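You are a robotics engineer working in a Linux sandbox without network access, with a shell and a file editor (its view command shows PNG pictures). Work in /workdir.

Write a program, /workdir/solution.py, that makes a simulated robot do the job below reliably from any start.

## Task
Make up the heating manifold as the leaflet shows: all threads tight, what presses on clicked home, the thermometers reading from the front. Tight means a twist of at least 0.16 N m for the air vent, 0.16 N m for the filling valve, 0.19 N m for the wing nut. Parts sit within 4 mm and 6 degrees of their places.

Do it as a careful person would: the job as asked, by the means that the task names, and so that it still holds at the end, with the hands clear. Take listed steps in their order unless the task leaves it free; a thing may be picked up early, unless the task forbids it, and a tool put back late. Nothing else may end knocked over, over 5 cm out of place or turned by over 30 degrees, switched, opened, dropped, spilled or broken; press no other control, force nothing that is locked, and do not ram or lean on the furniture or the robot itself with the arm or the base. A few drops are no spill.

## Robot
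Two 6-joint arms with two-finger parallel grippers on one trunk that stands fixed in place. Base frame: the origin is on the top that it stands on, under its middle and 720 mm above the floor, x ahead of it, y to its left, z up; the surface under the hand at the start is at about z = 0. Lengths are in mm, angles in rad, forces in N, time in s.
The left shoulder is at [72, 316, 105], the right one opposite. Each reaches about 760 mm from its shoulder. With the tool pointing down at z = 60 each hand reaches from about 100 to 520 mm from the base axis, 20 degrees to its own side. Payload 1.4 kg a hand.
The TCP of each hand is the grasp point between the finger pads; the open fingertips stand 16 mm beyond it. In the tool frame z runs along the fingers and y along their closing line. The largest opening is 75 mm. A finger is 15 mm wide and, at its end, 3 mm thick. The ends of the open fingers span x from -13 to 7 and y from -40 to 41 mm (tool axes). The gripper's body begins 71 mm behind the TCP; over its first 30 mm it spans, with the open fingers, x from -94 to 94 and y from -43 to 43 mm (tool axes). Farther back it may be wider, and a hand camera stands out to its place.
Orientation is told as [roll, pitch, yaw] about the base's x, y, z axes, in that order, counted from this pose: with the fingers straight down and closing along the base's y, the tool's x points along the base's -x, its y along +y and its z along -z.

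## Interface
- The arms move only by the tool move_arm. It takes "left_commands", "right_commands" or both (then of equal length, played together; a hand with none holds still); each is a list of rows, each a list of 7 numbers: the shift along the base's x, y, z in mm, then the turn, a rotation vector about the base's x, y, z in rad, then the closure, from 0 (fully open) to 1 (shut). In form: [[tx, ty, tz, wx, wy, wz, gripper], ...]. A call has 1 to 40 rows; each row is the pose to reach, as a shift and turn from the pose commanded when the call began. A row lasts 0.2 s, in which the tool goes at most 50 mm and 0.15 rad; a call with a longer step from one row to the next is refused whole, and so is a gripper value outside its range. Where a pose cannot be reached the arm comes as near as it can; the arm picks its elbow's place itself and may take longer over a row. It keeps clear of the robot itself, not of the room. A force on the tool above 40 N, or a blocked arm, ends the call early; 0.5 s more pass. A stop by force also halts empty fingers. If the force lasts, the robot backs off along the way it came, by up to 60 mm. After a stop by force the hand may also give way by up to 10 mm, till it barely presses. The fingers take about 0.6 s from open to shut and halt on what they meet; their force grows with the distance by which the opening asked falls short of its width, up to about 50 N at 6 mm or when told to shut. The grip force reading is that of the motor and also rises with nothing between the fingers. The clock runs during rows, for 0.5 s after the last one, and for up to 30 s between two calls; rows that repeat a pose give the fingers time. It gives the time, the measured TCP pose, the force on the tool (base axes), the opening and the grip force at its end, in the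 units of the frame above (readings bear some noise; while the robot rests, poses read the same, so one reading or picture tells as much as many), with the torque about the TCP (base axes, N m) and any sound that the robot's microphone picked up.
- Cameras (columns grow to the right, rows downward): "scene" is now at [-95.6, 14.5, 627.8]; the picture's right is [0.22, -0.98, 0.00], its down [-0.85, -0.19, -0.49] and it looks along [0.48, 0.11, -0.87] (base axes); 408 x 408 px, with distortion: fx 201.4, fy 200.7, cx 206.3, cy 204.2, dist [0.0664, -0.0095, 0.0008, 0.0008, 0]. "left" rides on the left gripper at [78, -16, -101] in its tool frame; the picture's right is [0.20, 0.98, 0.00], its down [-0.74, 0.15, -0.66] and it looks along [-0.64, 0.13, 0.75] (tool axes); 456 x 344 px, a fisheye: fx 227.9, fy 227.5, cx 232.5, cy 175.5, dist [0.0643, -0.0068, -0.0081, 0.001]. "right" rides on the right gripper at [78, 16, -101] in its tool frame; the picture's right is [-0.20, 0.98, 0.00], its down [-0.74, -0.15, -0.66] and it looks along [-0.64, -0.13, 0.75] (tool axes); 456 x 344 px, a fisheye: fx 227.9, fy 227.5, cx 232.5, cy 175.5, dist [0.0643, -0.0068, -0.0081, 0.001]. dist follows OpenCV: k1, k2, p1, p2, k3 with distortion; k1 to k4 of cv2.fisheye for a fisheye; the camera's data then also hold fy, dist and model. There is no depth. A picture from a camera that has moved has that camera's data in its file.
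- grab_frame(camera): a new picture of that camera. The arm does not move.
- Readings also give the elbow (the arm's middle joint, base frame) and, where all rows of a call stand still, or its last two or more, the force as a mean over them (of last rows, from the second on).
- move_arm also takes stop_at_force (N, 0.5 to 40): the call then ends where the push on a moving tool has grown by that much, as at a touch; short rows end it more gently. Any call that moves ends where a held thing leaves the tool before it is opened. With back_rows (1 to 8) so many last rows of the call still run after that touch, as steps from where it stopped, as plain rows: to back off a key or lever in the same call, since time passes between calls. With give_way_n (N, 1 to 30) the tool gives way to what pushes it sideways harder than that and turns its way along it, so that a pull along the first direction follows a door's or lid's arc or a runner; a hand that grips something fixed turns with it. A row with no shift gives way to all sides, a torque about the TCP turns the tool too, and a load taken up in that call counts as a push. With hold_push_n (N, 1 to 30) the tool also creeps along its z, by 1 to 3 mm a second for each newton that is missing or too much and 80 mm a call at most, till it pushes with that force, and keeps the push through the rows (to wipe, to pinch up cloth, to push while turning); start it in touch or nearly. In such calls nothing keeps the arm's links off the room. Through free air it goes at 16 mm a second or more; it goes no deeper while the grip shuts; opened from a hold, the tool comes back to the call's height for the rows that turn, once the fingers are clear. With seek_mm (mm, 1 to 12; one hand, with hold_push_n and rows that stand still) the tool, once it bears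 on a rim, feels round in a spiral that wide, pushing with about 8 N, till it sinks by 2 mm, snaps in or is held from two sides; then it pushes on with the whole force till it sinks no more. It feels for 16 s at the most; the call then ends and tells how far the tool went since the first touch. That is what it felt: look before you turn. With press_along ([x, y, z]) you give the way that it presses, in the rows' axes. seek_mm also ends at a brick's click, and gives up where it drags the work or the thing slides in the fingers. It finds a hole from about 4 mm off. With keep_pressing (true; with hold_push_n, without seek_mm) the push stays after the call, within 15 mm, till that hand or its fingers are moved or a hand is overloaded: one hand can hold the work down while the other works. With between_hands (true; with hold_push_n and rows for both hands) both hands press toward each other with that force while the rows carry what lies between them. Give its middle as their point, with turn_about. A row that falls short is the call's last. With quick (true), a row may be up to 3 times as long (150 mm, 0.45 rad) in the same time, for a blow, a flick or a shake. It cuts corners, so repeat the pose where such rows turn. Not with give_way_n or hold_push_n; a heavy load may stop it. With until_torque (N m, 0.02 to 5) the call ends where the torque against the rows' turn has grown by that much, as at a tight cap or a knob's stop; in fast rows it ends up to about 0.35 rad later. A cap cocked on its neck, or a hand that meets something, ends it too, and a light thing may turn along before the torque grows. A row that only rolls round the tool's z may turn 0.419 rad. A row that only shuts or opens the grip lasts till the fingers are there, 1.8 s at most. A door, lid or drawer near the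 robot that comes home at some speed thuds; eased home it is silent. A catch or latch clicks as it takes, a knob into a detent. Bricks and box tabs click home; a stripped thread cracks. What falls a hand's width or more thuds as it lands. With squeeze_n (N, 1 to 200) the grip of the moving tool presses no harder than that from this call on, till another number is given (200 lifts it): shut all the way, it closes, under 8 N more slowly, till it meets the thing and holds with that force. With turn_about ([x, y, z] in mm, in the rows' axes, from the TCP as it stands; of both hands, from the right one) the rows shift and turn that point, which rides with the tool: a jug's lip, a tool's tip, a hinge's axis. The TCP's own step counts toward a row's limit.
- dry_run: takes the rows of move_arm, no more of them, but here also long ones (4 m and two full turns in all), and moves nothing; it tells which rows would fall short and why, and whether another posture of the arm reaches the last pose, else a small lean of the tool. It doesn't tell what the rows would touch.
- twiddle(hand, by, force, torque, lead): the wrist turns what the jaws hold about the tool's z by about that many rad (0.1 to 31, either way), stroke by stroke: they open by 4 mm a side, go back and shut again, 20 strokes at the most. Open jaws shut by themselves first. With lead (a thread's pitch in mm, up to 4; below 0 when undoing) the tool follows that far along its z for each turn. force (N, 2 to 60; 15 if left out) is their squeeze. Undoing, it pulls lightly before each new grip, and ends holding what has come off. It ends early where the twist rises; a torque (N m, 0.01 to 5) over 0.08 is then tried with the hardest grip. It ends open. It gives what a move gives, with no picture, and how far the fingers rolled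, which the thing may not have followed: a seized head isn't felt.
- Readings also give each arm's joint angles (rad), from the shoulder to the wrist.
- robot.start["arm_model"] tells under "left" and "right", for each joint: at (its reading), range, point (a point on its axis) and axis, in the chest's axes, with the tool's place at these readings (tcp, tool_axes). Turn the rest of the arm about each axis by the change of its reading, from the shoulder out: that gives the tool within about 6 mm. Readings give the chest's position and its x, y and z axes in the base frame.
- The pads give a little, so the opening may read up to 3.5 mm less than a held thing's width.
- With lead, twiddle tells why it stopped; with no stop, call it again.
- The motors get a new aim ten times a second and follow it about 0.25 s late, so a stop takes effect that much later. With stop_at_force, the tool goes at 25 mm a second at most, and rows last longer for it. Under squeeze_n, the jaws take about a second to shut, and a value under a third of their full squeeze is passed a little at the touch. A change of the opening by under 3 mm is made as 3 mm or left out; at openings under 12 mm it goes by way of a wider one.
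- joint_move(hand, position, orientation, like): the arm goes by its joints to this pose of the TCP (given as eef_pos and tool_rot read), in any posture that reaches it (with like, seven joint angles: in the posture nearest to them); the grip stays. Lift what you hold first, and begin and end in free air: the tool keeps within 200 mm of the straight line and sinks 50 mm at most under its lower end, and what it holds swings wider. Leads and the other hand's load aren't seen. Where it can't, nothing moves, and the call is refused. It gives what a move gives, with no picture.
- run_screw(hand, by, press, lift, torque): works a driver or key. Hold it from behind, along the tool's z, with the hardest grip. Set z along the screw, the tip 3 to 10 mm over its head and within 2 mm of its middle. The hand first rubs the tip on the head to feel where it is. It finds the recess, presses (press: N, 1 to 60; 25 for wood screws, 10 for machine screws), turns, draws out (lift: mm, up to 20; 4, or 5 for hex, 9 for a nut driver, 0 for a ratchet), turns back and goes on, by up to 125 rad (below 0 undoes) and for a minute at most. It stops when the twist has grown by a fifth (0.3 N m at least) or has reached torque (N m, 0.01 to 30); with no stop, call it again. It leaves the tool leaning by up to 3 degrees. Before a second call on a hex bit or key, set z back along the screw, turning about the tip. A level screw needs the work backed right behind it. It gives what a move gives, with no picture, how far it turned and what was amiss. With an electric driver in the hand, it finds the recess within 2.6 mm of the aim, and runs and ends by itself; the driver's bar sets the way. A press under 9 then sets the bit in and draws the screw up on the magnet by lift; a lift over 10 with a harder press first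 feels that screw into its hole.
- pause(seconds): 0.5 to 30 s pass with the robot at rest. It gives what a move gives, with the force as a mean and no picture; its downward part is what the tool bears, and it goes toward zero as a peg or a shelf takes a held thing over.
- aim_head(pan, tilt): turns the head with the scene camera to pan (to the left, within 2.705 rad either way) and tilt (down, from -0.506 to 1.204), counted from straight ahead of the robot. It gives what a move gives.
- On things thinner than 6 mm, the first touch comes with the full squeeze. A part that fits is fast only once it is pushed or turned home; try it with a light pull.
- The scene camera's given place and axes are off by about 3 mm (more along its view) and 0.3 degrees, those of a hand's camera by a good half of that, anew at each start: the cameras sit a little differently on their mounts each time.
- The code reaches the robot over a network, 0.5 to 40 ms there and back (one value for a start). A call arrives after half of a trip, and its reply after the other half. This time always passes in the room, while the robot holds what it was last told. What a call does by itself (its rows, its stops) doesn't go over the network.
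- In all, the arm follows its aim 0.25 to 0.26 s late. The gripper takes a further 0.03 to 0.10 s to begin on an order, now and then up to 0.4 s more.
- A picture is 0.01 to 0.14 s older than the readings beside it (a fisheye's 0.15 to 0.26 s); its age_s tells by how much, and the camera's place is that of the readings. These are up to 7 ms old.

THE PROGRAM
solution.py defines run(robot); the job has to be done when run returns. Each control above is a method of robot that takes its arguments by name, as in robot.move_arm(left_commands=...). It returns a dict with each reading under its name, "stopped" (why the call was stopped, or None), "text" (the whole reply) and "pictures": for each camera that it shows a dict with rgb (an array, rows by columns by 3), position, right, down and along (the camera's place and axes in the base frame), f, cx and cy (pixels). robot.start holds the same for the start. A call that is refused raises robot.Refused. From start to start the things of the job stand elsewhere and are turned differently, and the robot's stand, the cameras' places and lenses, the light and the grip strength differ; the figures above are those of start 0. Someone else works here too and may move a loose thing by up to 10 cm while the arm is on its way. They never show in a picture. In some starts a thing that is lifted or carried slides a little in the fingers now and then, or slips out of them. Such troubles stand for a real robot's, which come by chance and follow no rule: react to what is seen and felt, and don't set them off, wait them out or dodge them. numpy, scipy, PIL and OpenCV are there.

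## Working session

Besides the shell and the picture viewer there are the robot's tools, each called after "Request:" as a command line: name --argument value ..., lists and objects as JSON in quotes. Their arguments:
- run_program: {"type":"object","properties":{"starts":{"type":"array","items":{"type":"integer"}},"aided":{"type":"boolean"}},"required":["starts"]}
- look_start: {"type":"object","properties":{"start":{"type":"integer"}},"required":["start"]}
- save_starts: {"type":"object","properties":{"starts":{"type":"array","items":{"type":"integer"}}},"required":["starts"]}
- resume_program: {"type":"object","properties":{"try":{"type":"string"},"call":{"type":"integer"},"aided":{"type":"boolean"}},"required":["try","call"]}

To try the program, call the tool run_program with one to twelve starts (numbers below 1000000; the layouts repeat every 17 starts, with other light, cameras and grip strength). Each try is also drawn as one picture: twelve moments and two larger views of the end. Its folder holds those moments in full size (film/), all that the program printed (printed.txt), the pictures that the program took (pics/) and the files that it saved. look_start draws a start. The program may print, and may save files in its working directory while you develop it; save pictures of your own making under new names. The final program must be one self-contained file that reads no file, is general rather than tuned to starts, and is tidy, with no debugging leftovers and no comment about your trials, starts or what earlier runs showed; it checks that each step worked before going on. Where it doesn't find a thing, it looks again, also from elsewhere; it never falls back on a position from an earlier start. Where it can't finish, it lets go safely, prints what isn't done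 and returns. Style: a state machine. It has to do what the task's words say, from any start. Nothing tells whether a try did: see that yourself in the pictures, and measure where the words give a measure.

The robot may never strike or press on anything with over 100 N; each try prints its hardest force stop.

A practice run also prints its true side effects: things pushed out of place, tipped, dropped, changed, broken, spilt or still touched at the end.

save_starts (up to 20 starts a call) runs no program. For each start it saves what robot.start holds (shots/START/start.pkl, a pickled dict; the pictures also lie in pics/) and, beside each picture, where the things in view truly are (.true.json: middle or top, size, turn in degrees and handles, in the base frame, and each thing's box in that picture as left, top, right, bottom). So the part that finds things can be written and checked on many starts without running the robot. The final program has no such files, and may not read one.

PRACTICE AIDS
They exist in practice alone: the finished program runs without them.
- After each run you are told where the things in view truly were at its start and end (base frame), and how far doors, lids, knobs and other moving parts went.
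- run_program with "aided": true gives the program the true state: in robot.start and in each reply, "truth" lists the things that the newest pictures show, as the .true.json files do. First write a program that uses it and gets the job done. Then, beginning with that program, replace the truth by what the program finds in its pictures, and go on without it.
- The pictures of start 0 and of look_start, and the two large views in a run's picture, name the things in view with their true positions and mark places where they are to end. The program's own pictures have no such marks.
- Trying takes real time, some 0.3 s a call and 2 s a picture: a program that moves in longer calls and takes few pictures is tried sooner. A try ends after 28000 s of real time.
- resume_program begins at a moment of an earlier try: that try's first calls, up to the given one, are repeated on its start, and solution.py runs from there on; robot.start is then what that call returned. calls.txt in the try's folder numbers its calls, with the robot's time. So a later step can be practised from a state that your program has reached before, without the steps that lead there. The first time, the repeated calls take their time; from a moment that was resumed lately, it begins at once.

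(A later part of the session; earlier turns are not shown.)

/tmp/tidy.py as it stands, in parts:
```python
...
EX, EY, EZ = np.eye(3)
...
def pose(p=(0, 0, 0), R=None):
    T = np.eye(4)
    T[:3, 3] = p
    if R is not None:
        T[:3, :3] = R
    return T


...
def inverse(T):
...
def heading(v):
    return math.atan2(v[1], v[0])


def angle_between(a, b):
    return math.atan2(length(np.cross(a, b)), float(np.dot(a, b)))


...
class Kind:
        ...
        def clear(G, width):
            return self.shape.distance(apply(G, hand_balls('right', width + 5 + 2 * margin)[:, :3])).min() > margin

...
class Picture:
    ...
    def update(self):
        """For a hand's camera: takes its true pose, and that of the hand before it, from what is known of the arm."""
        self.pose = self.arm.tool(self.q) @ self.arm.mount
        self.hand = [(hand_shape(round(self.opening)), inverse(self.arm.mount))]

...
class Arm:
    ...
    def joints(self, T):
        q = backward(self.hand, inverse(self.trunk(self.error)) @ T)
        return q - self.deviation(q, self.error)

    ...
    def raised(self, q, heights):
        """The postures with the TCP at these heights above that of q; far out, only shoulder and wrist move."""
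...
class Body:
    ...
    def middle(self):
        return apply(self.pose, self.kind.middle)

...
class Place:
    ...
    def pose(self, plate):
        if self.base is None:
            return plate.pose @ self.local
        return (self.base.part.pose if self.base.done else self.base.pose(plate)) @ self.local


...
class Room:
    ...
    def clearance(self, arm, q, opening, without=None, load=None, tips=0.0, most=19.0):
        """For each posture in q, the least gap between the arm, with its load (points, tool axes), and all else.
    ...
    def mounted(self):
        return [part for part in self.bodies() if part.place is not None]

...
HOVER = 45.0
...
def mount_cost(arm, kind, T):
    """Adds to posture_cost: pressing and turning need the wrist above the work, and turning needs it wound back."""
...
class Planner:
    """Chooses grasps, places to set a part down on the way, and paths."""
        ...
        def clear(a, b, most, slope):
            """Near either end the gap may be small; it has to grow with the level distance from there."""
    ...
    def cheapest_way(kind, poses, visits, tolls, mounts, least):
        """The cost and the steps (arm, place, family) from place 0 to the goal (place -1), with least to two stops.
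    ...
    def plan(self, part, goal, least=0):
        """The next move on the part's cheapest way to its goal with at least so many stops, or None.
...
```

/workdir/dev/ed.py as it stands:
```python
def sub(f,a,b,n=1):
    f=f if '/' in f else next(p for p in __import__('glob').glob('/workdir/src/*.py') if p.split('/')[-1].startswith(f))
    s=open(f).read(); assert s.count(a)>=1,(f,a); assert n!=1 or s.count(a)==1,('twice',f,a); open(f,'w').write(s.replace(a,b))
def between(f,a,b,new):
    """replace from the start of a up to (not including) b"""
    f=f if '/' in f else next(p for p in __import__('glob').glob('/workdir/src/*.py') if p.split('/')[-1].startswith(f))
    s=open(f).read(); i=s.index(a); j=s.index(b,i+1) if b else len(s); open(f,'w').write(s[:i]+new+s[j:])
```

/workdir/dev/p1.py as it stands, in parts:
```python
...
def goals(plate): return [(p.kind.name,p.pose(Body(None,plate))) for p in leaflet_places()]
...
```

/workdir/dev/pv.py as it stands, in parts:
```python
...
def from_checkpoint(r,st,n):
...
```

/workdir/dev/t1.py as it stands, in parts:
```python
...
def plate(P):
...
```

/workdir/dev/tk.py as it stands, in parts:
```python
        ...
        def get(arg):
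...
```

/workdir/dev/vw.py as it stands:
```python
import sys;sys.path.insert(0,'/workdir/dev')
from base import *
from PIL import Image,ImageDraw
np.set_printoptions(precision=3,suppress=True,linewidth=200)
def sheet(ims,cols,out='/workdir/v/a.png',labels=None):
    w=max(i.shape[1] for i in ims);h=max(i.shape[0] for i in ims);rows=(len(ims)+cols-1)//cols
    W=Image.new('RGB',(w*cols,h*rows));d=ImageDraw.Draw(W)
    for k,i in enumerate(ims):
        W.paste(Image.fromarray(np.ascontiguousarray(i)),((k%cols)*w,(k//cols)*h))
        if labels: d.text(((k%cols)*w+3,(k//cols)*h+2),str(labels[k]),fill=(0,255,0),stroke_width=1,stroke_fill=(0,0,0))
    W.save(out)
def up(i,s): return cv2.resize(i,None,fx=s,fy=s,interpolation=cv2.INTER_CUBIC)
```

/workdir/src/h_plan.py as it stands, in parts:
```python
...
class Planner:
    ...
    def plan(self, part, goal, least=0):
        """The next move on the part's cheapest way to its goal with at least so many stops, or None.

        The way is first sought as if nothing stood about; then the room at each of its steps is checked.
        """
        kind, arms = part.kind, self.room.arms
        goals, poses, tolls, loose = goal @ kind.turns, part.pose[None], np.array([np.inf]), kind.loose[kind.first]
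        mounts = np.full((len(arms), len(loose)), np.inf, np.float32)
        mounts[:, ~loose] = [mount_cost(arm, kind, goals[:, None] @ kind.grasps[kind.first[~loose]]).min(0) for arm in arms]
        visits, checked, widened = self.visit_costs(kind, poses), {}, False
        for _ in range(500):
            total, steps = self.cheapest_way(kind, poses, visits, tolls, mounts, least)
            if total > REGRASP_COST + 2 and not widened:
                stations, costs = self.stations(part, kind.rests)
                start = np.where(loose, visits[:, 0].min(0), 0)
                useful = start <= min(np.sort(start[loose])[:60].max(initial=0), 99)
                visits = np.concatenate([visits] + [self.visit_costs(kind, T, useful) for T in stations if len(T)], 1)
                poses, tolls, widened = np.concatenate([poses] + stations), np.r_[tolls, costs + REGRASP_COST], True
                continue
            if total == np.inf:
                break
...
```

View /workdir/runs/020_start56/film.png

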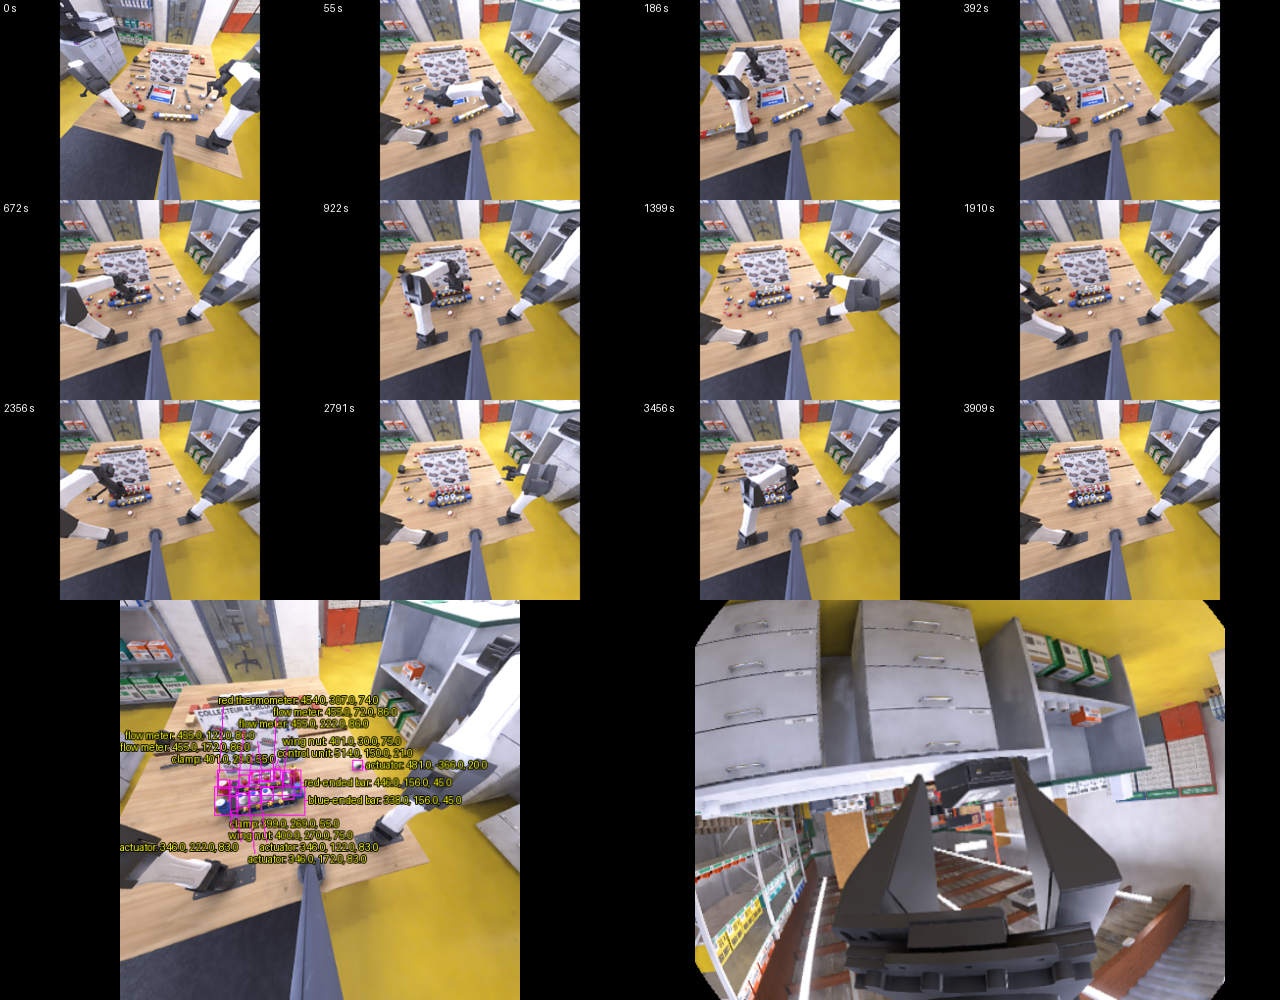

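```bash
cd /workdir/dev; cat > t100.py <<'EOF'
from pv import *
import sys
st,n,label=int(sys.argv[1]),int(sys.argv[2]),sys.argv[3]
b=from_checkpoint(20,st,n)
place=next(p for p in b.places if p.label==label)
kind=place.kind;room=b.room
goal=place.pose(room.plate);goals=goal@kind.turns
print('goal',goal[:3,3].round(1),heading(goal[:3,0]))
for p in room.mounted(): print('  ',p.place.label,(inverse(room.plate.pose)@p.pose)[:3,3].round(1),'yaw %.2f'%heading((inverse(room.plate.pose)@p.pose)[:3,0]))
part=room.loose(kind)[0] if room.loose(kind) else None
loose=kind.loose[kind.first]
for arm in b.arms:
    for f in np.nonzero(~loose)[0]:
        G=kind.grasps[kind.first[f]];tools=goals@G
        c=mount_cost(arm,kind,tools)
        if c.min()>40: continue
        rows=[]
        for k in np.argsort(c)[:24]:
            if c[k]==np.inf: break
            q=arm.raised(arm.joints(tools[k]),(0,15,30,HOVER))
            w=kind.widths[0]
            g1=room.clearance(arm,q,w+12,part,tips=6.0).min();g2=room.clearance(arm,q[:2],w,part,tips=6.0).min()
            rows.append((min(g1,g2+.5),g1,g2,c[k],k))
        rows.sort(reverse=True)
        print(arm.hand,f,'tilt %.2f'%angle_between(tools[0][:3,2],-EZ),' | '.join('k%d g %.1f %.1f c %.1f'%(r[4],r[1],r[2],r[3]) for r in rows[:4]))
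EOF
python3 t100.py 56 1567 'actuator 4'; ls ../runs/020_start52 | grep ck_ | tr '\n' ' '
```

```text
goal [340.8  76.5  58. ] -0.013401515548840184
   red bar [54.7 -0.8 19. ] yaw -0.00
   blue bar [-54.9  -1.1  19. ] yaw -0.01
   control unit [114.3   0.    4. ] yaw 3.14
   left clamp [  0. 120.  47.] yaw 3.13
   right clamp [   0. -120.   47.] yaw 0.03
   actuator 2 [-54.7  23.9  58. ] yaw -0.53
   actuator 1 [-54.2  73.9  58. ] yaw -0.01
   actuator 3 [-55.2 -26.1  58. ] yaw -0.01
   flow meter 3 [ 54.7 -25.8  58. ] yaw 2.09
   flow meter 1 [55.  74.2 58. ] yaw 2.35
   flow meter 2 [54.8 24.2 58. ] yaw -2.62
   flow meter 4 [ 54.5 -75.8  58. ] yaw -1.57
   right wing nut [   0. -120.   64.] yaw 0.66
   left wing nut [  0. 120.  64.] yaw 1.32
right 9 tilt 1.18 k5 g 10.2 9.7 c 39.4 | k4 g 8.8 9.0 c 39.4 | k6 g 7.0 9.7 c 39.4 | k7 g 6.7 6.9 c 39.4
right 10 tilt 1.05 k7 g 11.3 9.2 c 25.2 | k5 g 10.8 9.2 c 25.2 | k6 g 8.0 9.2 c 25.2 | k4 g 7.5 7.6 c 25.2
right 11 tilt 0.92 k7 g 11.0 8.8 c 14.1 | k5 g 11.0 8.8 c 14.1 | k6 g 9.3 8.8 c 14.1 | k4 g 6.6 6.6 c 14.1
right 12 tilt 0.79 k6 g 10.9 8.6 c 6.7 | k5 g 9.6 8.6 c 6.7 | k7 g 9.5 8.5 c 6.7 | k4 g 7.8 7.8 c 6.7
right 13 tilt 0.65 k6 g 12.8 8.7 c 2.5 | k5 g 9.0 8.7 c 2.5 | k7 g 9.0 8.7 c 2.5 | k8 g 8.4 8.5 c 2.5
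right 14 tilt 0.52 k7 g 9.9 8.9 c 0.7 | k6 g 11.9 8.9 c 0.7 | k5 g 9.9 8.9 c 0.7 | k4 g 7.1 7.0 c 0.7
right 15 tilt 0.39 k6 g 11.8 9.3 c 0.2 | k5 g 10.0 8.7 c 0.2 | k7 g 9.9 8.6 c 0.2 | k4 g 4.6 4.5 c 0.2
right 16 tilt 0.26 k6 g 13.3 9.9 c 0.1 | k5 g 7.6 6.2 c 0.1 | k7 g 7.5 6.2 c 0.1 | k4 g 4.3 4.3 c 0.1
right 18 tilt 0.00 k20 g 7.3 7.4 c 1.0 | k21 g 5.1 5.9 c 1.9 | k11 g -1.4 1.4 c 1.1
right 19 tilt 0.13 k21 g 6.3 6.5 c 2.8 | k20 g 6.3 6.5 c 2.0 | k11 g -2.7 2.3 c 2.0 | k10 g -5.5 -1.8 c 3.2
right 20 tilt 0.26 k20 g 6.1 6.1 c 5.9 | k21 g 5.2 5.4 c 6.3 | k12 g -0.6 2.6 c 7.4 | k11 g -3.5 2.4 c 5.9
right 21 tilt 0.39 k20 g 6.5 6.5 c 13.1 | k21 g 3.9 4.1 c 13.3 | k12 g -0.7 2.7 c 14.1 | k11 g -3.6 2.4 c 13.1
right 22 tilt 0.52 k20 g 4.1 4.0 c 23.9 | k21 g 2.6 3.6 c 24.0 | k12 g -0.9 2.6 c 24.6 | k11 g -3.4 1.5 c 23.9
right 23 tilt 0.65 k20 g 3.0 2.9 c 37.9 | k21 g 2.9 4.4 c 38.0 | k12 g -1.0 2.7 c 38.5 | k11 g -3.3 0.2 c 37.9
left 9 tilt 1.18 k2 g 1.3 4.4 c 39.4 | k1 g 0.4 4.4 c 39.4 | k0 g -0.5 3.1 c 39.4 | k23 g -4.1 0.3 c 39.4
left 10 tilt 1.05 k3 g 3.9 5.5 c 26.4 | k2 g 2.3 3.7 c 25.2 | k1 g -0.0 3.7 c 25.2 | k0 g -0.6 3.3 c 25.2
left 11 tilt 0.92 k3 g 3.6 5.2 c 14.3 | k2 g 2.0 3.2 c 14.1 | k1 g -0.4 3.0 c 14.1 | k0 g -0.7 2.8 c 14.1
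left 12 tilt 0.79 k3 g 4.5 4.7 c 6.7 | k19 g 5.0 3.4 c 6.7 | k16 g 1.7 1.9 c 6.7 | k20 g 1.7 1.9 c 6.7
left 13 tilt 0.65 k19 g 8.1 6.4 c 2.5 | k3 g 4.3 5.2 c 2.5 | k16 g 2.2 2.4 c 2.5 | k20 g 2.2 2.4 c 2.5
left 14 tilt 0.52 k18 g 13.1 8.9 c 0.7 | k17 g 8.2 6.9 c 0.7 | k19 g 8.2 6.9 c 0.7 | k4 g 7.0 7.0 c 1.4
left 15 tilt 0.39 k18 g 12.0 9.3 c 0.2 | k17 g 10.1 8.8 c 0.2 | k19 g 10.1 8.8 c 0.2 | k20 g 5.1 5.1 c 0.2
left 16 tilt 0.26 k17 g 10.5 9.9 c 0.1 | k18 g 12.4 9.9 c 0.1 | k19 g 10.8 9.9 c 0.1 | k20 g 6.7 6.7 c 0.1
left 17 tilt 0.13 k18 g 13.2 10.6 c 0.0 | k17 g 9.8 9.6 c 0.0 | k19 g 9.8 9.8 c 0.0 | k20 g 7.1 7.3 c 0.0
left 18 tilt 0.00 k18 g 12.2 11.5 c 0.4 | k19 g 10.3 9.4 c 0.4 | k17 g 10.0 9.4 c 0.4 | k20 g 7.4 7.4 c 0.4
left 19 tilt 0.13 k18 g 9.6 11.2 c 2.6 | k19 g 9.1 8.4 c 3.4 | k17 g 9.1 8.4 c 2.1 | k16 g 8.0 7.7 c 2.0
left 20 tilt 0.26 k17 g 9.6 9.6 c 6.8 | k16 g 6.9 6.6 c 5.9 | k15 g 5.9 6.6 c 5.9 | k6 g 6.3 2.3 c 7.1
left 21 tilt 0.39 k16 g 5.7 6.0 c 13.3 | k15 g 5.7 5.4 c 13.1 | k6 g 5.8 2.4 c 13.6 | k14 g 1.1 5.1 c 13.1
left 22 tilt 0.52 k16 g 6.1 6.5 c 24.6 | k15 g 4.4 4.1 c 23.9 | k14 g 0.7 4.0 c 23.9 | k13 g -0.7 3.8 c 24.6
left 23 tilt 0.65 k15 g 3.1 3.7 c 37.9 | k14 g 0.5 2.8 c 37.9 | k13 g -0.5 2.7 c 38.3 | k4 g -13.8 -13.8 c 37.9
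ck_0203.bin ck_0288.bin ck_0326.bin ck_0382.bin ck_0410.bin ck_0438.bin ck_0819.bin ck_1263.bin ck_1294.bin ck_1325.bin ck_1359.bin ck_1439.bin ck_1470.bin ck_1526.bin ck_1588.bin ck_1703.bin ck_1736.bin ck_1923.bin ck_2106.bin 
```

```bash
cd /workdir/dev; cat > t101.py <<'EOF'
from pv import *
import sys
r,st,n,label=int(sys.argv[1]),int(sys.argv[2]),int(sys.argv[3]),sys.argv[4]
b=from_checkpoint(r,st,n)
place=next(p for p in b.places if p.label==label)
cw=Planner.cheapest_way;last={}
def spy(kind,poses,visits,tolls,mounts,least):
    t,s=cw(kind,poses,visits,tolls,mounts,least);last.update(t=t,s=s,poses=poses,visits=visits,tolls=tolls,mounts=mounts);last['n']=last.get('n',0)+1
    if last['n']<8 or last['n']%50==0: print(last['n'],round(float(t),2),[(int(a),int(p),int(f)) for a,p,f in s],len(poses))
    return t,s
Planner.cheapest_way=staticmethod(spy)
print([ (p.kind.name,p.middle.round(),round(p.merit,2)) for p in b.room.loose()])
for part in b.room.loose(place.kind):
    t0=time.time();last.clear();m=b.planner.plan(part,place.pose(b.room.plate))
    print(part.kind.name,part.middle.round(),'yaw %.2f lean %.2f'%(heading(part.pose[:3,0]),angle_between(part.pose[:3,2],EZ)),'cost',m and round(m.cost,2),'iters',last['n'],'%.0fs'%(time.time()-t0), last['t'])
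    if m:
        for a,p,f in last['s']:
            T=last['poses'][p] if p>=0 else place.pose(b.room.plate);G=part.kind.grasps[part.kind.first[f]]
            print('   ',b.arms[a].hand,p,T[:3,3].round(),'yaw %.2f lean %.2f'%(heading(T[:3,0]),angle_between(T[:3,2],EZ)),'fam',f,'w',part.kind.widths[part.kind.first[f]],'L'*int(part.kind.loose[part.kind.first[f]]),'tilt %.2f'%angle_between((T@G)[:3,2],-EZ),'c %.2f'%(last['visits'][a,p,f] if p>=0 else last['mounts'][a,f]),'toll %.2f'%last['tolls'][p] if p>0 else '')
EOF
python3 t101.py 20 56 1567 'actuator 4';  python3 t101.py 20 52 1588 'actuator 4'
```

```text
[('actuator', array([ 473., -366.,   23.]), np.float64(0.92)), ('red thermometer', array([230., 173.,  15.]), np.float64(0.9)), ('blue thermometer', array([414., 428.,  14.]), np.float64(0.82)), ('air vent', array([613., 586.,  17.]), np.float64(0.47)), ('filling valve', array([482., 528.,  14.]), np.float64(0.46))]
1 72.4 [(0, 0, 7), (0, -1, 7)] 1
2 9.66 [(0, 0, 6), (0, 211, 6), (0, 211, 11), (0, 15, 11), (0, 15, 16), (0, -1, 16)] 630
3 9.69 [(0, 0, 5), (0, 211, 5), (0, 211, 11), (0, 15, 11), (0, 15, 16), (0, -1, 16)] 630
4 9.79 [(0, 0, 4), (0, 211, 4), (0, 211, 11), (0, 15, 11), (0, 15, 16), (0, -1, 16)] 630
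5 9.88 [(0, 0, 6), (0, 211, 6), (0, 211, 11), (0, 15, 11), (0, 15, 16), (0, -1, 16)] 630
6 9.89 [(0, 0, 6), (0, 206, 6), (0, 206, 11), (0, 15, 11), (0, 15, 16), (0, -1, 16)] 630
7 9.93 [(0, 0, 5), (0, 211, 5), (0, 211, 11), (0, 15, 11), (0, 15, 16), (0, -1, 16)] 630
50 10.11 [(0, 0, 5), (0, 254, 5), (0, 254, 11), (0, 15, 11), (0, 15, 16), (0, -1, 16)] 630
100 10.2 [(0, 0, 6), (0, 203, 6), (0, 203, 11), (0, 15, 11), (0, 15, 16), (0, -1, 16)] 630
150 10.29 [(0, 0, 6), (0, 298, 6), (0, 298, 11), (0, 15, 11), (0, 15, 16), (0, -1, 16)] 630
200 10.36 [(0, 0, 5), (0, 282, 5), (0, 282, 11), (0, 15, 11), (0, 15, 16), (0, -1, 16)] 630
250 10.43 [(0, 0, 6), (0, 570, 6), (0, 570, 11), (0, 15, 11), (0, 15, 16), (0, -1, 16)] 630
300 10.49 [(0, 0, 6), (0, 298, 6), (0, 298, 11), (0, 15, 11), (0, 15, 16), (0, -1, 16)] 630
350 10.61 [(0, 0, 5), (0, 182, 5), (1, 182, 11), (1, 18, 11), (0, 18, 16), (0, -1, 16)] 630
400 10.77 [(0, 0, 6), (0, 260, 6), (0, 260, 24), (0, 10, 23), (0, 10, 16), (0, -1, 16)] 630
450 10.91 [(0, 0, 6), (0, 260, 6), (0, 260, 24), (0, 17, 23), (0, 17, 16), (0, -1, 16)] 630
500 11.06 [(0, 0, 6), (0, 260, 6), (0, 260, 24), (0, 16, 24), (0, 16, 16), (0, -1, 16)] 630
actuator [ 473. -366.   23.] yaw -3.04 lean 1.58 cost None iters 500 15s 11.061873
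[('actuator', array([251., -74.,  21.]), np.float64(0.95)), ('red thermometer', array([420., 175.,  14.]), np.float64(0.95)), ('blue thermometer', array([440., 303.,  14.]), np.float64(0.82)), ('air vent', array([598., 286.,  17.]), np.float64(0.56)), ('filling valve', array([500., 206.,  15.]), np.float64(0.78))]
1 14.55 [(0, 0, 11), (0, -1, 11)] 1
2 5.44 [(0, 0, 11), (0, 39, 11), (0, 39, 17), (0, -1, 17)] 853
3 6.05 [(0, 0, 10), (0, 39, 11), (0, 39, 17), (0, -1, 17)] 853
4 7.34 [(0, 0, 9), (0, 39, 11), (0, 39, 17), (0, -1, 17)] 853
5 9.05 [(1, 0, 9), (1, 39, 11), (0, 39, 17), (0, -1, 17)] 853
6 9.07 [(0, 0, 8), (0, 39, 11), (0, 39, 17), (0, -1, 17)] 853
7 9.46 [(0, 0, 6), (0, 480, 6), (0, 480, 11), (0, 39, 11), (0, 39, 17), (0, -1, 17)] 853
50 9.98 [(0, 0, 30), (0, 479, 30), (0, 479, 11), (0, 39, 11), (0, 39, 17), (0, -1, 17)] 853
100 10.03 [(0, 0, 30), (0, 84, 30), (0, 84, 11), (0, 39, 11), (0, 39, 17), (0, -1, 17)] 853
150 10.07 [(0, 0, 32), (0, 509, 32), (0, 509, 11), (0, 39, 11), (0, 39, 17), (0, -1, 17)] 853
200 10.1 [(0, 0, 31), (0, 351, 31), (0, 351, 11), (0, 39, 11), (0, 39, 17), (0, -1, 17)] 853
250 10.14 [(0, 0, 3), (0, 251, 3), (1, 251, 11), (1, 39, 11), (0, 39, 17), (0, -1, 17)] 853
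300 10.19 [(0, 0, 30), (0, 610, 30), (1, 610, 11), (1, 39, 11), (0, 39, 17), (0, -1, 17)] 853
350 10.23 [(1, 0, 3), (1, 550, 3), (1, 550, 11), (1, 39, 11), (0, 39, 17), (0, -1, 17)] 853
400 10.27 [(0, 0, 30), (0, 828, 30), (0, 828, 11), (0, 39, 11), (0, 39, 17), (0, -1, 17)] 853
450 10.32 [(0, 0, 3), (0, 477, 3), (0, 477, 11), (0, 39, 11), (0, 39, 17), (0, -1, 17)] 853
500 10.36 [(1, 0, 3), (1, 248, 3), (1, 248, 11), (1, 39, 11), (0, 39, 17), (0, -1, 17)] 853
actuator [251. -74.  21.] yaw 2.90 lean 1.60 cost None iters 500 21s 10.364747
```

```bash
cd /workdir/dev; cat > t102.py <<'EOF'
from pv import *
import sys
r,st,n,label=int(sys.argv[1]),int(sys.argv[2]),int(sys.argv[3]),sys.argv[4]
b=from_checkpoint(r,st,n)
place=next(p for p in b.places if p.label==label)
bt=Planner.best_tool;cnt=[0]
def spy(self,arm,tools,cost,part,width,spares,present=False,most=10):
    res=bt(self,arm,tools,cost,part,width,spares,present,most);cnt[0]+=1
    if cnt[0]<25:
        k=np.argmin(cost)
        q=arm.raised(arm.joints(tools[k]),(0,15,30,HOVER))
        print(cnt[0],arm.hand,part.middle.round(),'lean %.2f'%angle_between(part.pose[:3,2],EZ),'tilt %.2f'%angle_between(tools[k][:3,2],-EZ),'before %.2f after %.2f'%(cost.min(),res[0]),res[2],'gap with',self.room.clearance(arm,q,width+22,None,tips=6.0).round(1),'without',self.room.clearance(arm,q,width+22,part,tips=6.0).round(1))
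    if cnt[0]>25: sys.exit()
    return res
Planner.best_tool=spy
for part in b.room.loose(place.kind):
    m=b.planner.plan(part,place.pose(b.room.plate))
EOF
python3 t102.py 20 56 1567 'actuator 4';  python3 t102.py 20 52 1588 'actuator 4'
```

```text
1 right [ 473. -366.   23.] lean 1.58 tilt 0.01 before 0.00 after 0.22 62.0 gap with [ 5.4  7.4  8.5 11.3] without [19. 19. 19. 19.]
2 right [ 473. -366.   23.] lean 1.58 tilt 0.12 before 0.01 after 0.26 62.0 gap with [ 5.3  7.7  8.9 10.5] without [19. 19. 19. 19.]
3 right [ 473. -366.   23.] lean 1.58 tilt 0.25 before 0.06 after 0.29 62.0 gap with [ 5.4  7.1  9.4 11.4] without [18.8 19.  19.  19. ]
4 right [ 430. -300.   20.] lean 1.58 tilt 0.01 before 0.00 after 0.22 62.0 gap with [ 5.4  7.1  8.1 11. ] without [18. 19. 19. 19.]
5 right [ 480. -300.   20.] lean 1.58 tilt 0.01 before 0.00 after 0.22 62.0 gap with [ 5.4  7.2  8.1 11.3] without [18. 19. 19. 19.]
6 right [ 430. -300.   20.] lean 1.58 tilt 0.12 before 0.01 after 0.25 62.0 gap with [5.3 7.6 8.7 9.7] without [17.2 19.  19.  19. ]
7 right [ 480. -300.   20.] lean 1.58 tilt 0.12 before 0.01 after 0.25 62.0 gap with [ 5.3  7.7  8.7 10.1] without [17.2 19.  19.  19. ]
8 right [ 473. -366.   23.] lean 1.58 tilt 0.38 before 0.19 after 0.43 62.0 gap with [ 5.3  6.7  8.6 12.8] without [18.2 19.  19.  19. ]
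9 right [ 380. -275.   20.] lean 1.58 tilt 0.01 before 0.00 after 0.21 62.0 gap with [ 5.4  7.   7.8 11.1] without [18. 19. 19. 19.]
10 right [ 455. -250.   20.] lean 1.58 tilt 0.01 before 0.00 after 0.22 62.0 gap with [ 5.4  7.2  8.2 11.1] without [18. 19. 19. 19.]
11 right [ 430. -300.   20.] lean 1.58 tilt 0.01 before 0.00 after 0.22 62.0 gap with [ 5.4  7.1  8.1 10.9] without [18. 19. 19. 19.]
12 right [ 380. -275.   20.] lean 1.58 tilt 0.01 before 0.00 after 0.22 62.0 gap with [ 5.4  7.1  8.2 10.4] without [18. 19. 19. 19.]
13 right [ 480. -300.   20.] lean 1.58 tilt 0.01 before 0.00 after 0.22 62.0 gap with [ 5.4  7.2  8.1 11.2] without [18. 19. 19. 19.]
14 right [ 455. -250.   20.] lean 1.58 tilt 0.01 before 0.00 after 0.21 62.0 gap with [ 5.4  7.1  7.9 11.6] without [18. 19. 19. 19.]
15 right [ 455. -250.   20.] lean 1.58 tilt 0.12 before 0.01 after 0.26 62.0 gap with [5.3 7.7 8.8 9.8] without [17.2 19.  19.  19. ]
16 right [ 430. -300.   20.] lean 1.58 tilt 0.12 before 0.01 after 0.25 62.0 gap with [5.3 7.6 8.7 9.6] without [17.2 19.  19.  19. ]
17 right [ 430. -300.   20.] lean 1.58 tilt 0.25 before 0.06 after 0.28 62.0 gap with [ 5.4  7.2  9.  10.3] without [16.4 19.  19.  19. ]
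18 right [ 380. -275.   20.] lean 1.58 tilt 0.12 before 0.01 after 0.26 62.0 gap with [5.3 7.6 8.8 9.3] without [17.2 19.  19.  19. ]
19 right [ 480. -300.   20.] lean 1.58 tilt 0.12 before 0.01 after 0.25 62.0 gap with [ 5.3  7.6  8.7 10. ] without [17.2 19.  19.  19. ]
20 right [ 330. -275.   20.] lean 1.58 tilt 0.01 before 0.00 after 0.21 62.0 gap with [ 5.4  6.9  7.8 10.5] without [18. 19. 19. 19.]
21 right [ 480. -300.   20.] lean 1.58 tilt 0.25 before 0.06 after 0.28 62.0 gap with [ 5.4  7.2  9.  10.3] without [16.4 19.  19.  19. ]
22 right [ 380. -225.   20.] lean 1.58 tilt 0.01 before 0.00 after 0.21 62.0 gap with [ 5.4  7.   8.  10.8] without [18. 19. 19. 19.]
23 right [ 380. -275.   20.] lean 1.58 tilt 0.01 before 0.00 after 0.22 62.0 gap with [ 5.4  7.   8.  10.5] without [18. 19. 19. 19.]
24 right [ 330. -275.   20.] lean 1.58 tilt 0.01 before 0.00 after 0.22 62.0 gap with [5.4 7.1 8.3 9.7] without [18. 19. 19. 19.]
1 right [251. -74.  21.] lean 1.60 tilt 0.68 before 0.45 after inf None gap with [-27.7 -27.6 -17.   -9.6] without [-27.7 -27.6 -17.   -9.6]
2 right [251. -74.  21.] lean 1.60 tilt 0.55 before 0.29 after inf None gap with [-31.4 -20.6 -12.3 -13.5] without [-31.4 -20.6 -12.3 -13.5]
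3 right [251. -74.  21.] lean 1.60 tilt 0.42 before 0.17 after inf None gap with [-22.1 -16.2 -17.7  -6.1] without [-22.1 -16.2 -17.7  -6.1]
4 left [251. -74.  21.] lean 1.60 tilt 0.49 before 1.88 after inf None gap with [-28.2 -15.2 -16.2 -10.9] without [-28.2 -15.2 -16.2 -10.9]
5 right [251. -74.  21.] lean 1.60 tilt 0.29 before 0.08 after inf None gap with [-21.  -22.  -10.1   5.9] without [-21.  -22.  -10.1   5.9]
6 right [251. -74.  21.] lean 1.60 tilt 0.02 before 0.00 after inf None gap with [-19.2  -2.6   7.8  10.7] without [-19.2  -2.6  13.3  19. ]
7 left [251. -74.  21.] lean 1.60 tilt 0.02 before 0.00 after inf None gap with [-19.1  -2.7   7.7  12.1] without [-19.1  -2.7   9.8  15.2]
8 right [251. -74.  21.] lean 1.60 tilt 0.02 before 0.00 after 0.45 62.0 gap with [ 4.7  6.5  8.2 10.4] without [ 8.9 19.  19.  19. ]
9 right [251. -74.  21.] lean 1.60 tilt 0.11 before 0.01 after 0.49 62.0 gap with [ 4.6  5.9  7.3 11.5] without [18.6 19.  19.  19. ]
10 left [251. -74.  21.] lean 1.60 tilt 0.11 before 0.01 after inf None gap with [-7.7  7.4  8.3 10.8] without [-7.7  7.9 15.9 19. ]
11 right [251. -74.  21.] lean 1.60 tilt 0.11 before 0.01 after inf None gap with [-7.8  7.3  8.2  9.2] without [-7.8  8.4 19.  19. ]
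12 right [251. -74.  21.] lean 1.60 tilt 0.16 before 0.02 after inf None gap with [-25.8 -14.4   1.9  12.2] without [-25.8 -14.4   1.9  14.6]
13 right [251. -74.  21.] lean 1.60 tilt 0.24 before 0.06 after 0.45 62.0 gap with [ 4.8  5.1  6.9 12.3] without [18.4 19.  19.  19. ]
14 left [251. -74.  21.] lean 1.60 tilt 0.24 before 0.06 after 0.84 62.0 gap with [ 2.1  6.9  8.6 10. ] without [ 2.1 15.7 19.  19. ]
15 right [251. -74.  21.] lean 1.60 tilt 0.24 before 0.06 after 0.98 62.0 gap with [ 2.   6.8  8.5 10. ] without [ 2.  15.2 19.  19. ]
16 left [251. -74.  21.] lean 1.60 tilt 0.39 before 0.68 after inf None gap with [-21.8 -23.  -13.6  -6.3] without [-21.8 -23.  -13.6  -6.3]
17 right [251. -74.  21.] lean 1.60 tilt 0.37 before 0.13 after 0.51 62.0 gap with [ 4.9  5.   8.  12.4] without [18.4 19.  19.  19. ]
18 left [251. -74.  21.] lean 1.60 tilt 0.37 before 0.16 after 0.36 62.0 gap with [ 5.4  6.4  8.9 11.3] without [14.5 17.2 19.  19. ]
19 right [251. -74.  21.] lean 1.60 tilt 0.37 before 0.16 after 0.40 62.0 gap with [ 5.3  6.4  8.9 10.5] without [14.5 17.9 19.  19. ]
20 left [251. -74.  21.] lean 1.60 tilt 0.16 before 0.39 after inf None gap with [-25.7 -15.3   0.5  10.4] without [-25.7 -15.3   0.5  10.4]
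21 right [180. -50.  20.] lean 1.58 tilt 0.01 before 0.00 after 0.47 62.0 gap with [ 4.6  6.3  7.9 10.2] without [17.9 19.  19.  19. ]
22 right [ 230. -100.   20.] lean 1.58 tilt 0.01 before 0.00 after 0.47 62.0 gap with [4.6 6.7 8.6 9.6] without [17.9 19.  19.  19. ]
23 right [230. -50.  20.] lean 1.58 tilt 0.01 before 0.00 after inf None gap with [-2.3  5.1  7.9 10.6] without [-2.3  5.1 14.8 19. ]
24 right [ 180. -100.   20.] lean 1.58 tilt 0.01 before 0.00 after 0.47 62.0 gap with [4.6 6.3 8.1 9.4] without [17.9 19.  19.  19. ]
```

```bash
cd /workdir; diff -rq src bak/src_r020; cat > /tmp/e1.py <<'EOF'
from ed import *
sub('h',"""        The way is first sought as if nothing stood about; then the room at each of its steps is checked.
""","""        The way is first sought as if nothing stood about; then the room at each of its steps is checked.
        The longer the search goes on, the more it favours the steps that it has checked.
""")
sub('h',"""        for _ in range(500):
            total, steps = self.cheapest_way(kind, poses, visits, tolls, mounts, least)
""","""        for attempt in range(700):
            doubt = np.full(visits.shape, 0.25 + attempt / 100, np.float32)
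            for step in checked:
                doubt[step] *= step[1] < 0
            total, steps = self.cheapest_way(kind, poses, visits + doubt, tolls, mounts, least)
""")
EOF
PYTHONPATH=dev python3 /tmp/e1.py; cat dev/mk.sh; cat dev/tk.py | head -30
```

```text
#!/bin/bash
# usage: mk.sh [extra dev files appended]
cd /workdir; cat src/*.py "$@" > solution.py
import sys,glob,pickle,time,json,os
sys.path.insert(0,'/workdir/dev')
from vw import sheet,up
import numpy as np
np.set_printoptions(precision=3,suppress=True,linewidth=220)
def log(*a): pass
for _f in sorted(glob.glob('/workdir/src/*.py')): exec(compile(open(_f).read(),_f,'exec'))
def overlay(pic,items,s=3,crop=None,flip=True,others=(),ground=WOOD,allv=False):
    im=up(pic.rgb.astype(np.uint8),s).copy();UV=[]
    for sh,T in items:
        oth=[x for x in items if x[0] is not sh or x[1] is not T]+list(others)
        if allv:
            point,along,fa,fb,solid=sh.edges();sg=point-inverse(T)[:3,3];idx=np.nonzero((fa*sg).sum(1)*(fb*sg).sum(1)<0)[0]
            p=apply(T,point[idx]);d,_=first_hit([(sh,T)]+oth,unit(p));idx=idx[d>np.linalg.norm(p,axis=1)-1.5]
        else: idx=outline(pic,sh,T,oth,ground)[0]
        uv=pic.pixels(apply(T,sh.edges()[0][idx]));UV.append(uv)
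        for u,v in (uv+0.5)*s-0.5: cv2.circle(im,(int(round(u)),int(round(v))),1 if s>2 else 0,(0,255,0),-1)
    if crop is not None:
        if np.isscalar(crop):
            c=pic.pixels(apply(items[0][1],items[0][0].corners.mean(0)));crop=(c[0]-crop,c[1]-crop,c[0]+crop,c[1]+crop)
        x0,y0,x1,y1=[int(v) for v in crop];P=400
        im=cv2.copyMakeBorder(im,P*s,P*s,P*s,P*s,cv2.BORDER_CONSTANT)[(y0+P)*s:(y1+P)*s,(x0+P)*s:(x1+P)*s].copy()
    return im[::-1,::-1] if flip and pic.fisheye else im
def bundle(make,P,free,views,iters=3,span=2.5,spacing=2.0,verbose=True,ground=WOOD,pstd=3.0):
    """views: list of dict(pic,T,prior,others,anchor)"""
    P=dict(P);P0=dict(P)
    for it in range(iters):
        cache={}
        def get(arg):
            if arg not in cache:
```

```bash
cd /workdir; cat > /tmp/e1.py <<'EOF'
from ed import *
sub('h',"""            for step in checked:
                doubt[step] *= step[1] < 0
""","""            for step in checked:
                if step[1] >= 0:
                    doubt[step] = 0
""")
EOF
PYTHONPATH=dev python3 /tmp/e1.py; cd dev; python3 t101.py 20 56 1567 'actuator 4';  python3 t101.py 20 52 1588 'actuator 4'; grep -h "checkpoint" ../runs/020_start57/log.txt | tr '\n' ';'; echo;  grep -h "checkpoint" ../runs/020_start65/log.txt | tr '\n' ';'; echo; grep -c "NO PLAN" ../runs/020_start*/log.txt;  grep "NO PLAN" ../runs/020_start5[34]/log.txt ../runs/020_start6[012346]/log.txt | cut -c1-170 | awk 'NR<60'
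```

```text
[('actuator', array([ 473., -366.,   23.]), np.float64(0.92)), ('red thermometer', array([230., 173.,  15.]), np.float64(0.9)), ('blue thermometer', array([414., 428.,  14.]), np.float64(0.82)), ('air vent', array([613., 586.,  17.]), np.float64(0.47)), ('filling valve', array([482., 528.,  14.]), np.float64(0.46))]
1 72.65 [(0, 0, 7), (0, -1, 7)] 1
2 10.96 [(0, 0, 6), (0, 211, 6), (0, 211, 11), (0, 15, 11), (0, 15, 16), (0, -1, 16)] 630
3 10.96 [(0, 0, 6), (0, 211, 6), (0, 211, 11), (0, 15, 11), (0, 15, 16), (0, -1, 16)] 630
4 10.94 [(0, 0, 6), (0, 211, 6), (0, 211, 11), (0, 15, 11), (0, 15, 16), (0, -1, 16)] 630
5 11.05 [(0, 0, 6), (0, 206, 6), (0, 206, 11), (0, 15, 11), (0, 15, 16), (0, -1, 16)] 630
6 11.01 [(0, 0, 6), (0, 206, 6), (0, 206, 11), (0, 15, 11), (0, 15, 16), (0, -1, 16)] 630
7 11.15 [(0, 0, 6), (0, 211, 6), (0, 211, 11), (0, 15, 11), (0, 15, 16), (0, -1, 16)] 630
actuator [ 473. -366.   23.] yaw -3.04 lean 1.58 cost 11.09 iters 13 1s 11.091173
    right 0 [ 449. -369.   23.] yaw -3.04 lean 1.58 fam 6 w 40  tilt 0.01 c 0.22 
    right 211 [ 430. -324.   20.] yaw -1.57 lean 1.58 fam 6 w 40  tilt 0.01 c 0.22 toll 4.08
    right 211 [ 430. -324.   20.] yaw -1.57 lean 1.58 fam 11 w 40  tilt 0.66 c 0.85 toll 4.08
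    right 15 [ 430. -300.    0.] yaw 0.00 lean 0.00 fam 11 w 40  tilt 0.92 c 1.33 toll 4.12
    right 15 [ 430. -300.    0.] yaw 0.00 lean 0.00 fam 16 w 40  tilt 0.26 c 0.20 toll 4.12
    right -1 [341.  76.  58.] yaw -0.01 lean 0.00 fam 16 w 40  tilt 0.26 c 0.07 
[('actuator', array([251., -74.,  21.]), np.float64(0.95)), ('red thermometer', array([420., 175.,  14.]), np.float64(0.95)), ('blue thermometer', array([440., 303.,  14.]), np.float64(0.82)), ('air vent', array([598., 286.,  17.]), np.float64(0.56)), ('filling valve', array([500., 206.,  15.]), np.float64(0.78))]
1 14.8 [(0, 0, 11), (0, -1, 11)] 1
2 6.22 [(0, 0, 11), (0, 39, 11), (0, 39, 17), (0, -1, 17)] 853
3 6.86 [(0, 0, 10), (0, 39, 11), (0, 39, 17), (0, -1, 17)] 853
4 8.18 [(0, 0, 9), (0, 39, 11), (0, 39, 17), (0, -1, 17)] 853
5 9.92 [(1, 0, 9), (1, 39, 11), (0, 39, 17), (0, -1, 17)] 853
6 9.97 [(0, 0, 8), (0, 39, 11), (0, 39, 17), (0, -1, 17)] 853
7 10.6 [(1, 0, 8), (1, 39, 11), (0, 39, 17), (0, -1, 17)] 853
actuator [251. -74.  21.] yaw 2.90 lean 1.60 cost 11.33 iters 31 2s 11.329335
    right 0 [227. -68.  22.] yaw 2.90 lean 1.60 fam 30 w 40  tilt 3.12 c 0.45 
    right 476 [ 204. -100.   20.] yaw -0.00 lean 1.58 fam 30 w 40  tilt 3.13 c 0.47 toll 4.07
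    right 476 [ 204. -100.   20.] yaw -0.00 lean 1.58 fam 11 w 40  tilt 0.66 c 0.85 toll 4.07
    right 39 [230. -50.   0.] yaw 0.00 lean 0.00 fam 11 w 40  tilt 0.92 c 1.35 toll 4.03
    right 39 [230. -50.   0.] yaw 0.00 lean 0.00 fam 17 w 40  tilt 0.13 c 0.07 toll 4.03
    right -1 [ 352. -128.   58.] yaw -0.00 lean 0.00 fam 17 w 40  tilt 0.13 c 0.04 
 370 189 checkpoint 189; 450 245 checkpoint 245; 540 298 checkpoint 298; 589 330 checkpoint 330; 640 365 checkpoint 365; 691 399 checkpoint 399;1191 750 checkpoint 750;1822 1178 checkpoint 1178;2270 1417 checkpoint 1417;2328 1447 checkpoint 1447;2446 1510 checkpoint 1510;2573 1586 checkpoint 1586;2731 1670 checkpoint 1670;2873 1736 checkpoint 1736;2986 1791 checkpoint 1791;3389 1920 checkpoint 1920;5039 3025 checkpoint 3025;5330 3193 checkpoint 3193;
 455 246 checkpoint 246; 512 285 checkpoint 285; 563 318 checkpoint 318; 614 349 checkpoint 349; 651 374 checkpoint 374; 776 456 checkpoint 456;1330 840 checkpoint 840;1892 1229 checkpoint 1229;1942 1263 checkpoint 1263;2004 1301 checkpoint 1301;2073 1343 checkpoint 1343;2150 1390 checkpoint 1390;2279 1447 checkpoint 1447;2487 1542 checkpoint 1542;2653 1619 checkpoint 1619;3082 1740 checkpoint 1740;3184 1803 checkpoint 1803;3412 1942 checkpoint 1942;3712 2127 checkpoint 2127;
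../runs/020_start52/log.txt:22
../runs/020_start53/log.txt:21
../runs/020_start54/log.txt:0
../runs/020_start56/log.txt:20
../runs/020_start57/log.txt:25
../runs/020_start60/log.txt:3
../runs/020_start61/log.txt:1
../runs/020_start62/log.txt:11
../runs/020_start63/log.txt:4
../runs/020_start64/log.txt:0
../runs/020_start65/log.txt:22
../runs/020_start66/log.txt:9
../runs/020_start53/log.txt:2519 1659 NO PLAN actuator 4 []
../runs/020_start53/log.txt:3094 2055 NO PLAN air vent [array([559.246, 369.422,  16.243])]
../runs/020_start53/log.txt:3126 2069 NO PLAN air vent [array([559.849, 366.138,  16.753])]
../runs/020_start53/log.txt:3143 2073 NO PLAN air vent [array([559.724, 367.328,  16.753])]
../runs/020_start53/log.txt:3173 2089 NO PLAN air vent [array([559.539, 366.733,  16.753])]
../runs/020_start53/log.txt:3190 2093 NO PLAN air vent [array([558.09 , 367.257,  16.753])]
../runs/020_start53/log.txt:3214 2105 NO PLAN air vent [array([557.952, 366.593,  16.753])]
../runs/020_start53/log.txt:3237 2113 NO PLAN air vent [array([560.349, 367.458,  16.753])]
../runs/020_start53/log.txt:3253 2117 NO PLAN air vent [array([560.301, 368.65 ,  16.753])]
../runs/020_start53/log.txt:3280 2133 NO PLAN air vent [array([559.798, 364.734,  16.753])]
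../runs/020_start53/log.txt:3296 2137 NO PLAN air vent [array([559.746, 363.607,  16.753])]
../runs/020_start53/log.txt:3311 2141 NO PLAN air vent [array([560.196, 364.297,  16.753])]
../runs/020_start53/log.txt:3332 2149 NO PLAN air vent [array([557.334, 364.416,  16.753])]
../runs/020_start53/log.txt:3349 2153 NO PLAN air vent [array([557.505, 365.702,  16.753])]
../runs/020_start53/log.txt:3376 2166 NO PLAN air vent [array([560.339, 366.774,  16.753])]
../runs/020_start53/log.txt:3400 2175 NO PLAN air vent [array([558.39 , 366.389,  16.753])]
../runs/020_start53/log.txt:3416 2179 NO PLAN air vent [array([560.448, 367.281,  16.753])]
../runs/020_start53/log.txt:3434 2183 NO PLAN air vent [array([559.386, 366.086,  16.753])]
../runs/020_start53/log.txt:3456 2191 NO PLAN air vent [array([556.875, 366.059,  16.753])]
../runs/020_start53/log.txt:3471 2195 NO PLAN air vent [array([557.401, 364.897,  16.753])]
../runs/020_start53/log.txt:3487 2199 NO PLAN air vent [array([559.818, 366.667,  16.753])]
../runs/020_start60/log.txt:1640 1104 NO PLAN left wing nut []
../runs/020_start60/log.txt:1657 1116 NO PLAN left wing nut []
../runs/020_start60/log.txt:3135 2090 NO PLAN blue thermometer []
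../runs/020_start61/log.txt: 739 394 NO PLAN left clamp [array([ 698.483, -387.545,    8.525])]
../runs/020_start62/log.txt:3002 1916 NO PLAN actuator 4 [array([ 138.434, -218.77 ,   21.305])]
../runs/020_start62/log.txt:3045 1947 NO PLAN actuator 4 [array([ 134.999, -217.927,   20.268])]
../runs/020_start62/log.txt:3074 1974 NO PLAN actuator 4 [array([ 137.675, -218.421,   20.268])]
../runs/020_start62/log.txt:3103 2008 NO PLAN actuator 4 [array([ 135.468, -217.198,   20.268])]
../runs/020_start62/log.txt:3144 2035 NO PLAN actuator 4 [array([ 138.197, -218.59 ,   20.268])]
../runs/020_start62/log.txt:3171 2069 NO PLAN actuator 4 [array([ 137.21 , -218.346,   20.268])]
../runs/020_start62/log.txt:3216 2107 NO PLAN actuator 4 [array([ 138.24 , -218.021,   20.268])]
../runs/020_start62/log.txt:3251 2138 NO PLAN actuator 4 [array([ 137.541, -217.67 ,   20.268])]
../runs/020_start62/log.txt:3280 2165 NO PLAN actuator 4 [array([ 135.461, -216.999,   20.268])]
../runs/020_start62/log.txt:3309 2192 NO PLAN actuator 4 [array([ 135.608, -218.555,   20.268])]
../runs/020_start62/log.txt:3338 2226 NO PLAN actuator 4 [array([ 135.222, -217.008,   20.268])]
../runs/020_start63/log.txt: 684 412 NO PLAN left clamp []
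../runs/020_start63/log.txt:2264 1448 NO PLAN actuator 4 []
../runs/020_start63/log.txt:2429 1575 NO PLAN actuator 4 []
../runs/020_start63/log.txt:2565 1685 NO PLAN actuator 4 []
../runs/020_start66/log.txt:2703 1610 NO PLAN actuator 3 [array([ 326.187, -420.12 ,   20.268])]
../runs/020_start66/log.txt:2775 1648 NO PLAN actuator 3 []
../runs/020_start66/log.txt:2780 1652 NO PLAN actuator 3 [array([ 326.546, -418.6  ,   20.268])]
../runs/020_start66/log.txt:2806 1664 NO PLAN actuator 3 [array([ 325.927, -419.855,   20.268])]
../runs/020_start66/log.txt:2824 1668 NO PLAN actuator 3 [array([ 327.338, -418.298,   20.268])]
../runs/020_start66/log.txt:2846 1676 NO PLAN actuator 3 [array([ 325.993, -419.96 ,   20.268])]
../runs/020_start66/log.txt:2865 1680 NO PLAN actuator 3 [array([ 327.153, -418.845,   20.268])]
../runs/020_start66/log.txt:2888 1688 NO PLAN actuator 3 [array([ 326.403, -418.418,   20.268])]
../runs/020_start66/log.txt:2912 1696 NO PLAN actuator 3 [array([ 323.944, -417.581,   21.181])]
```

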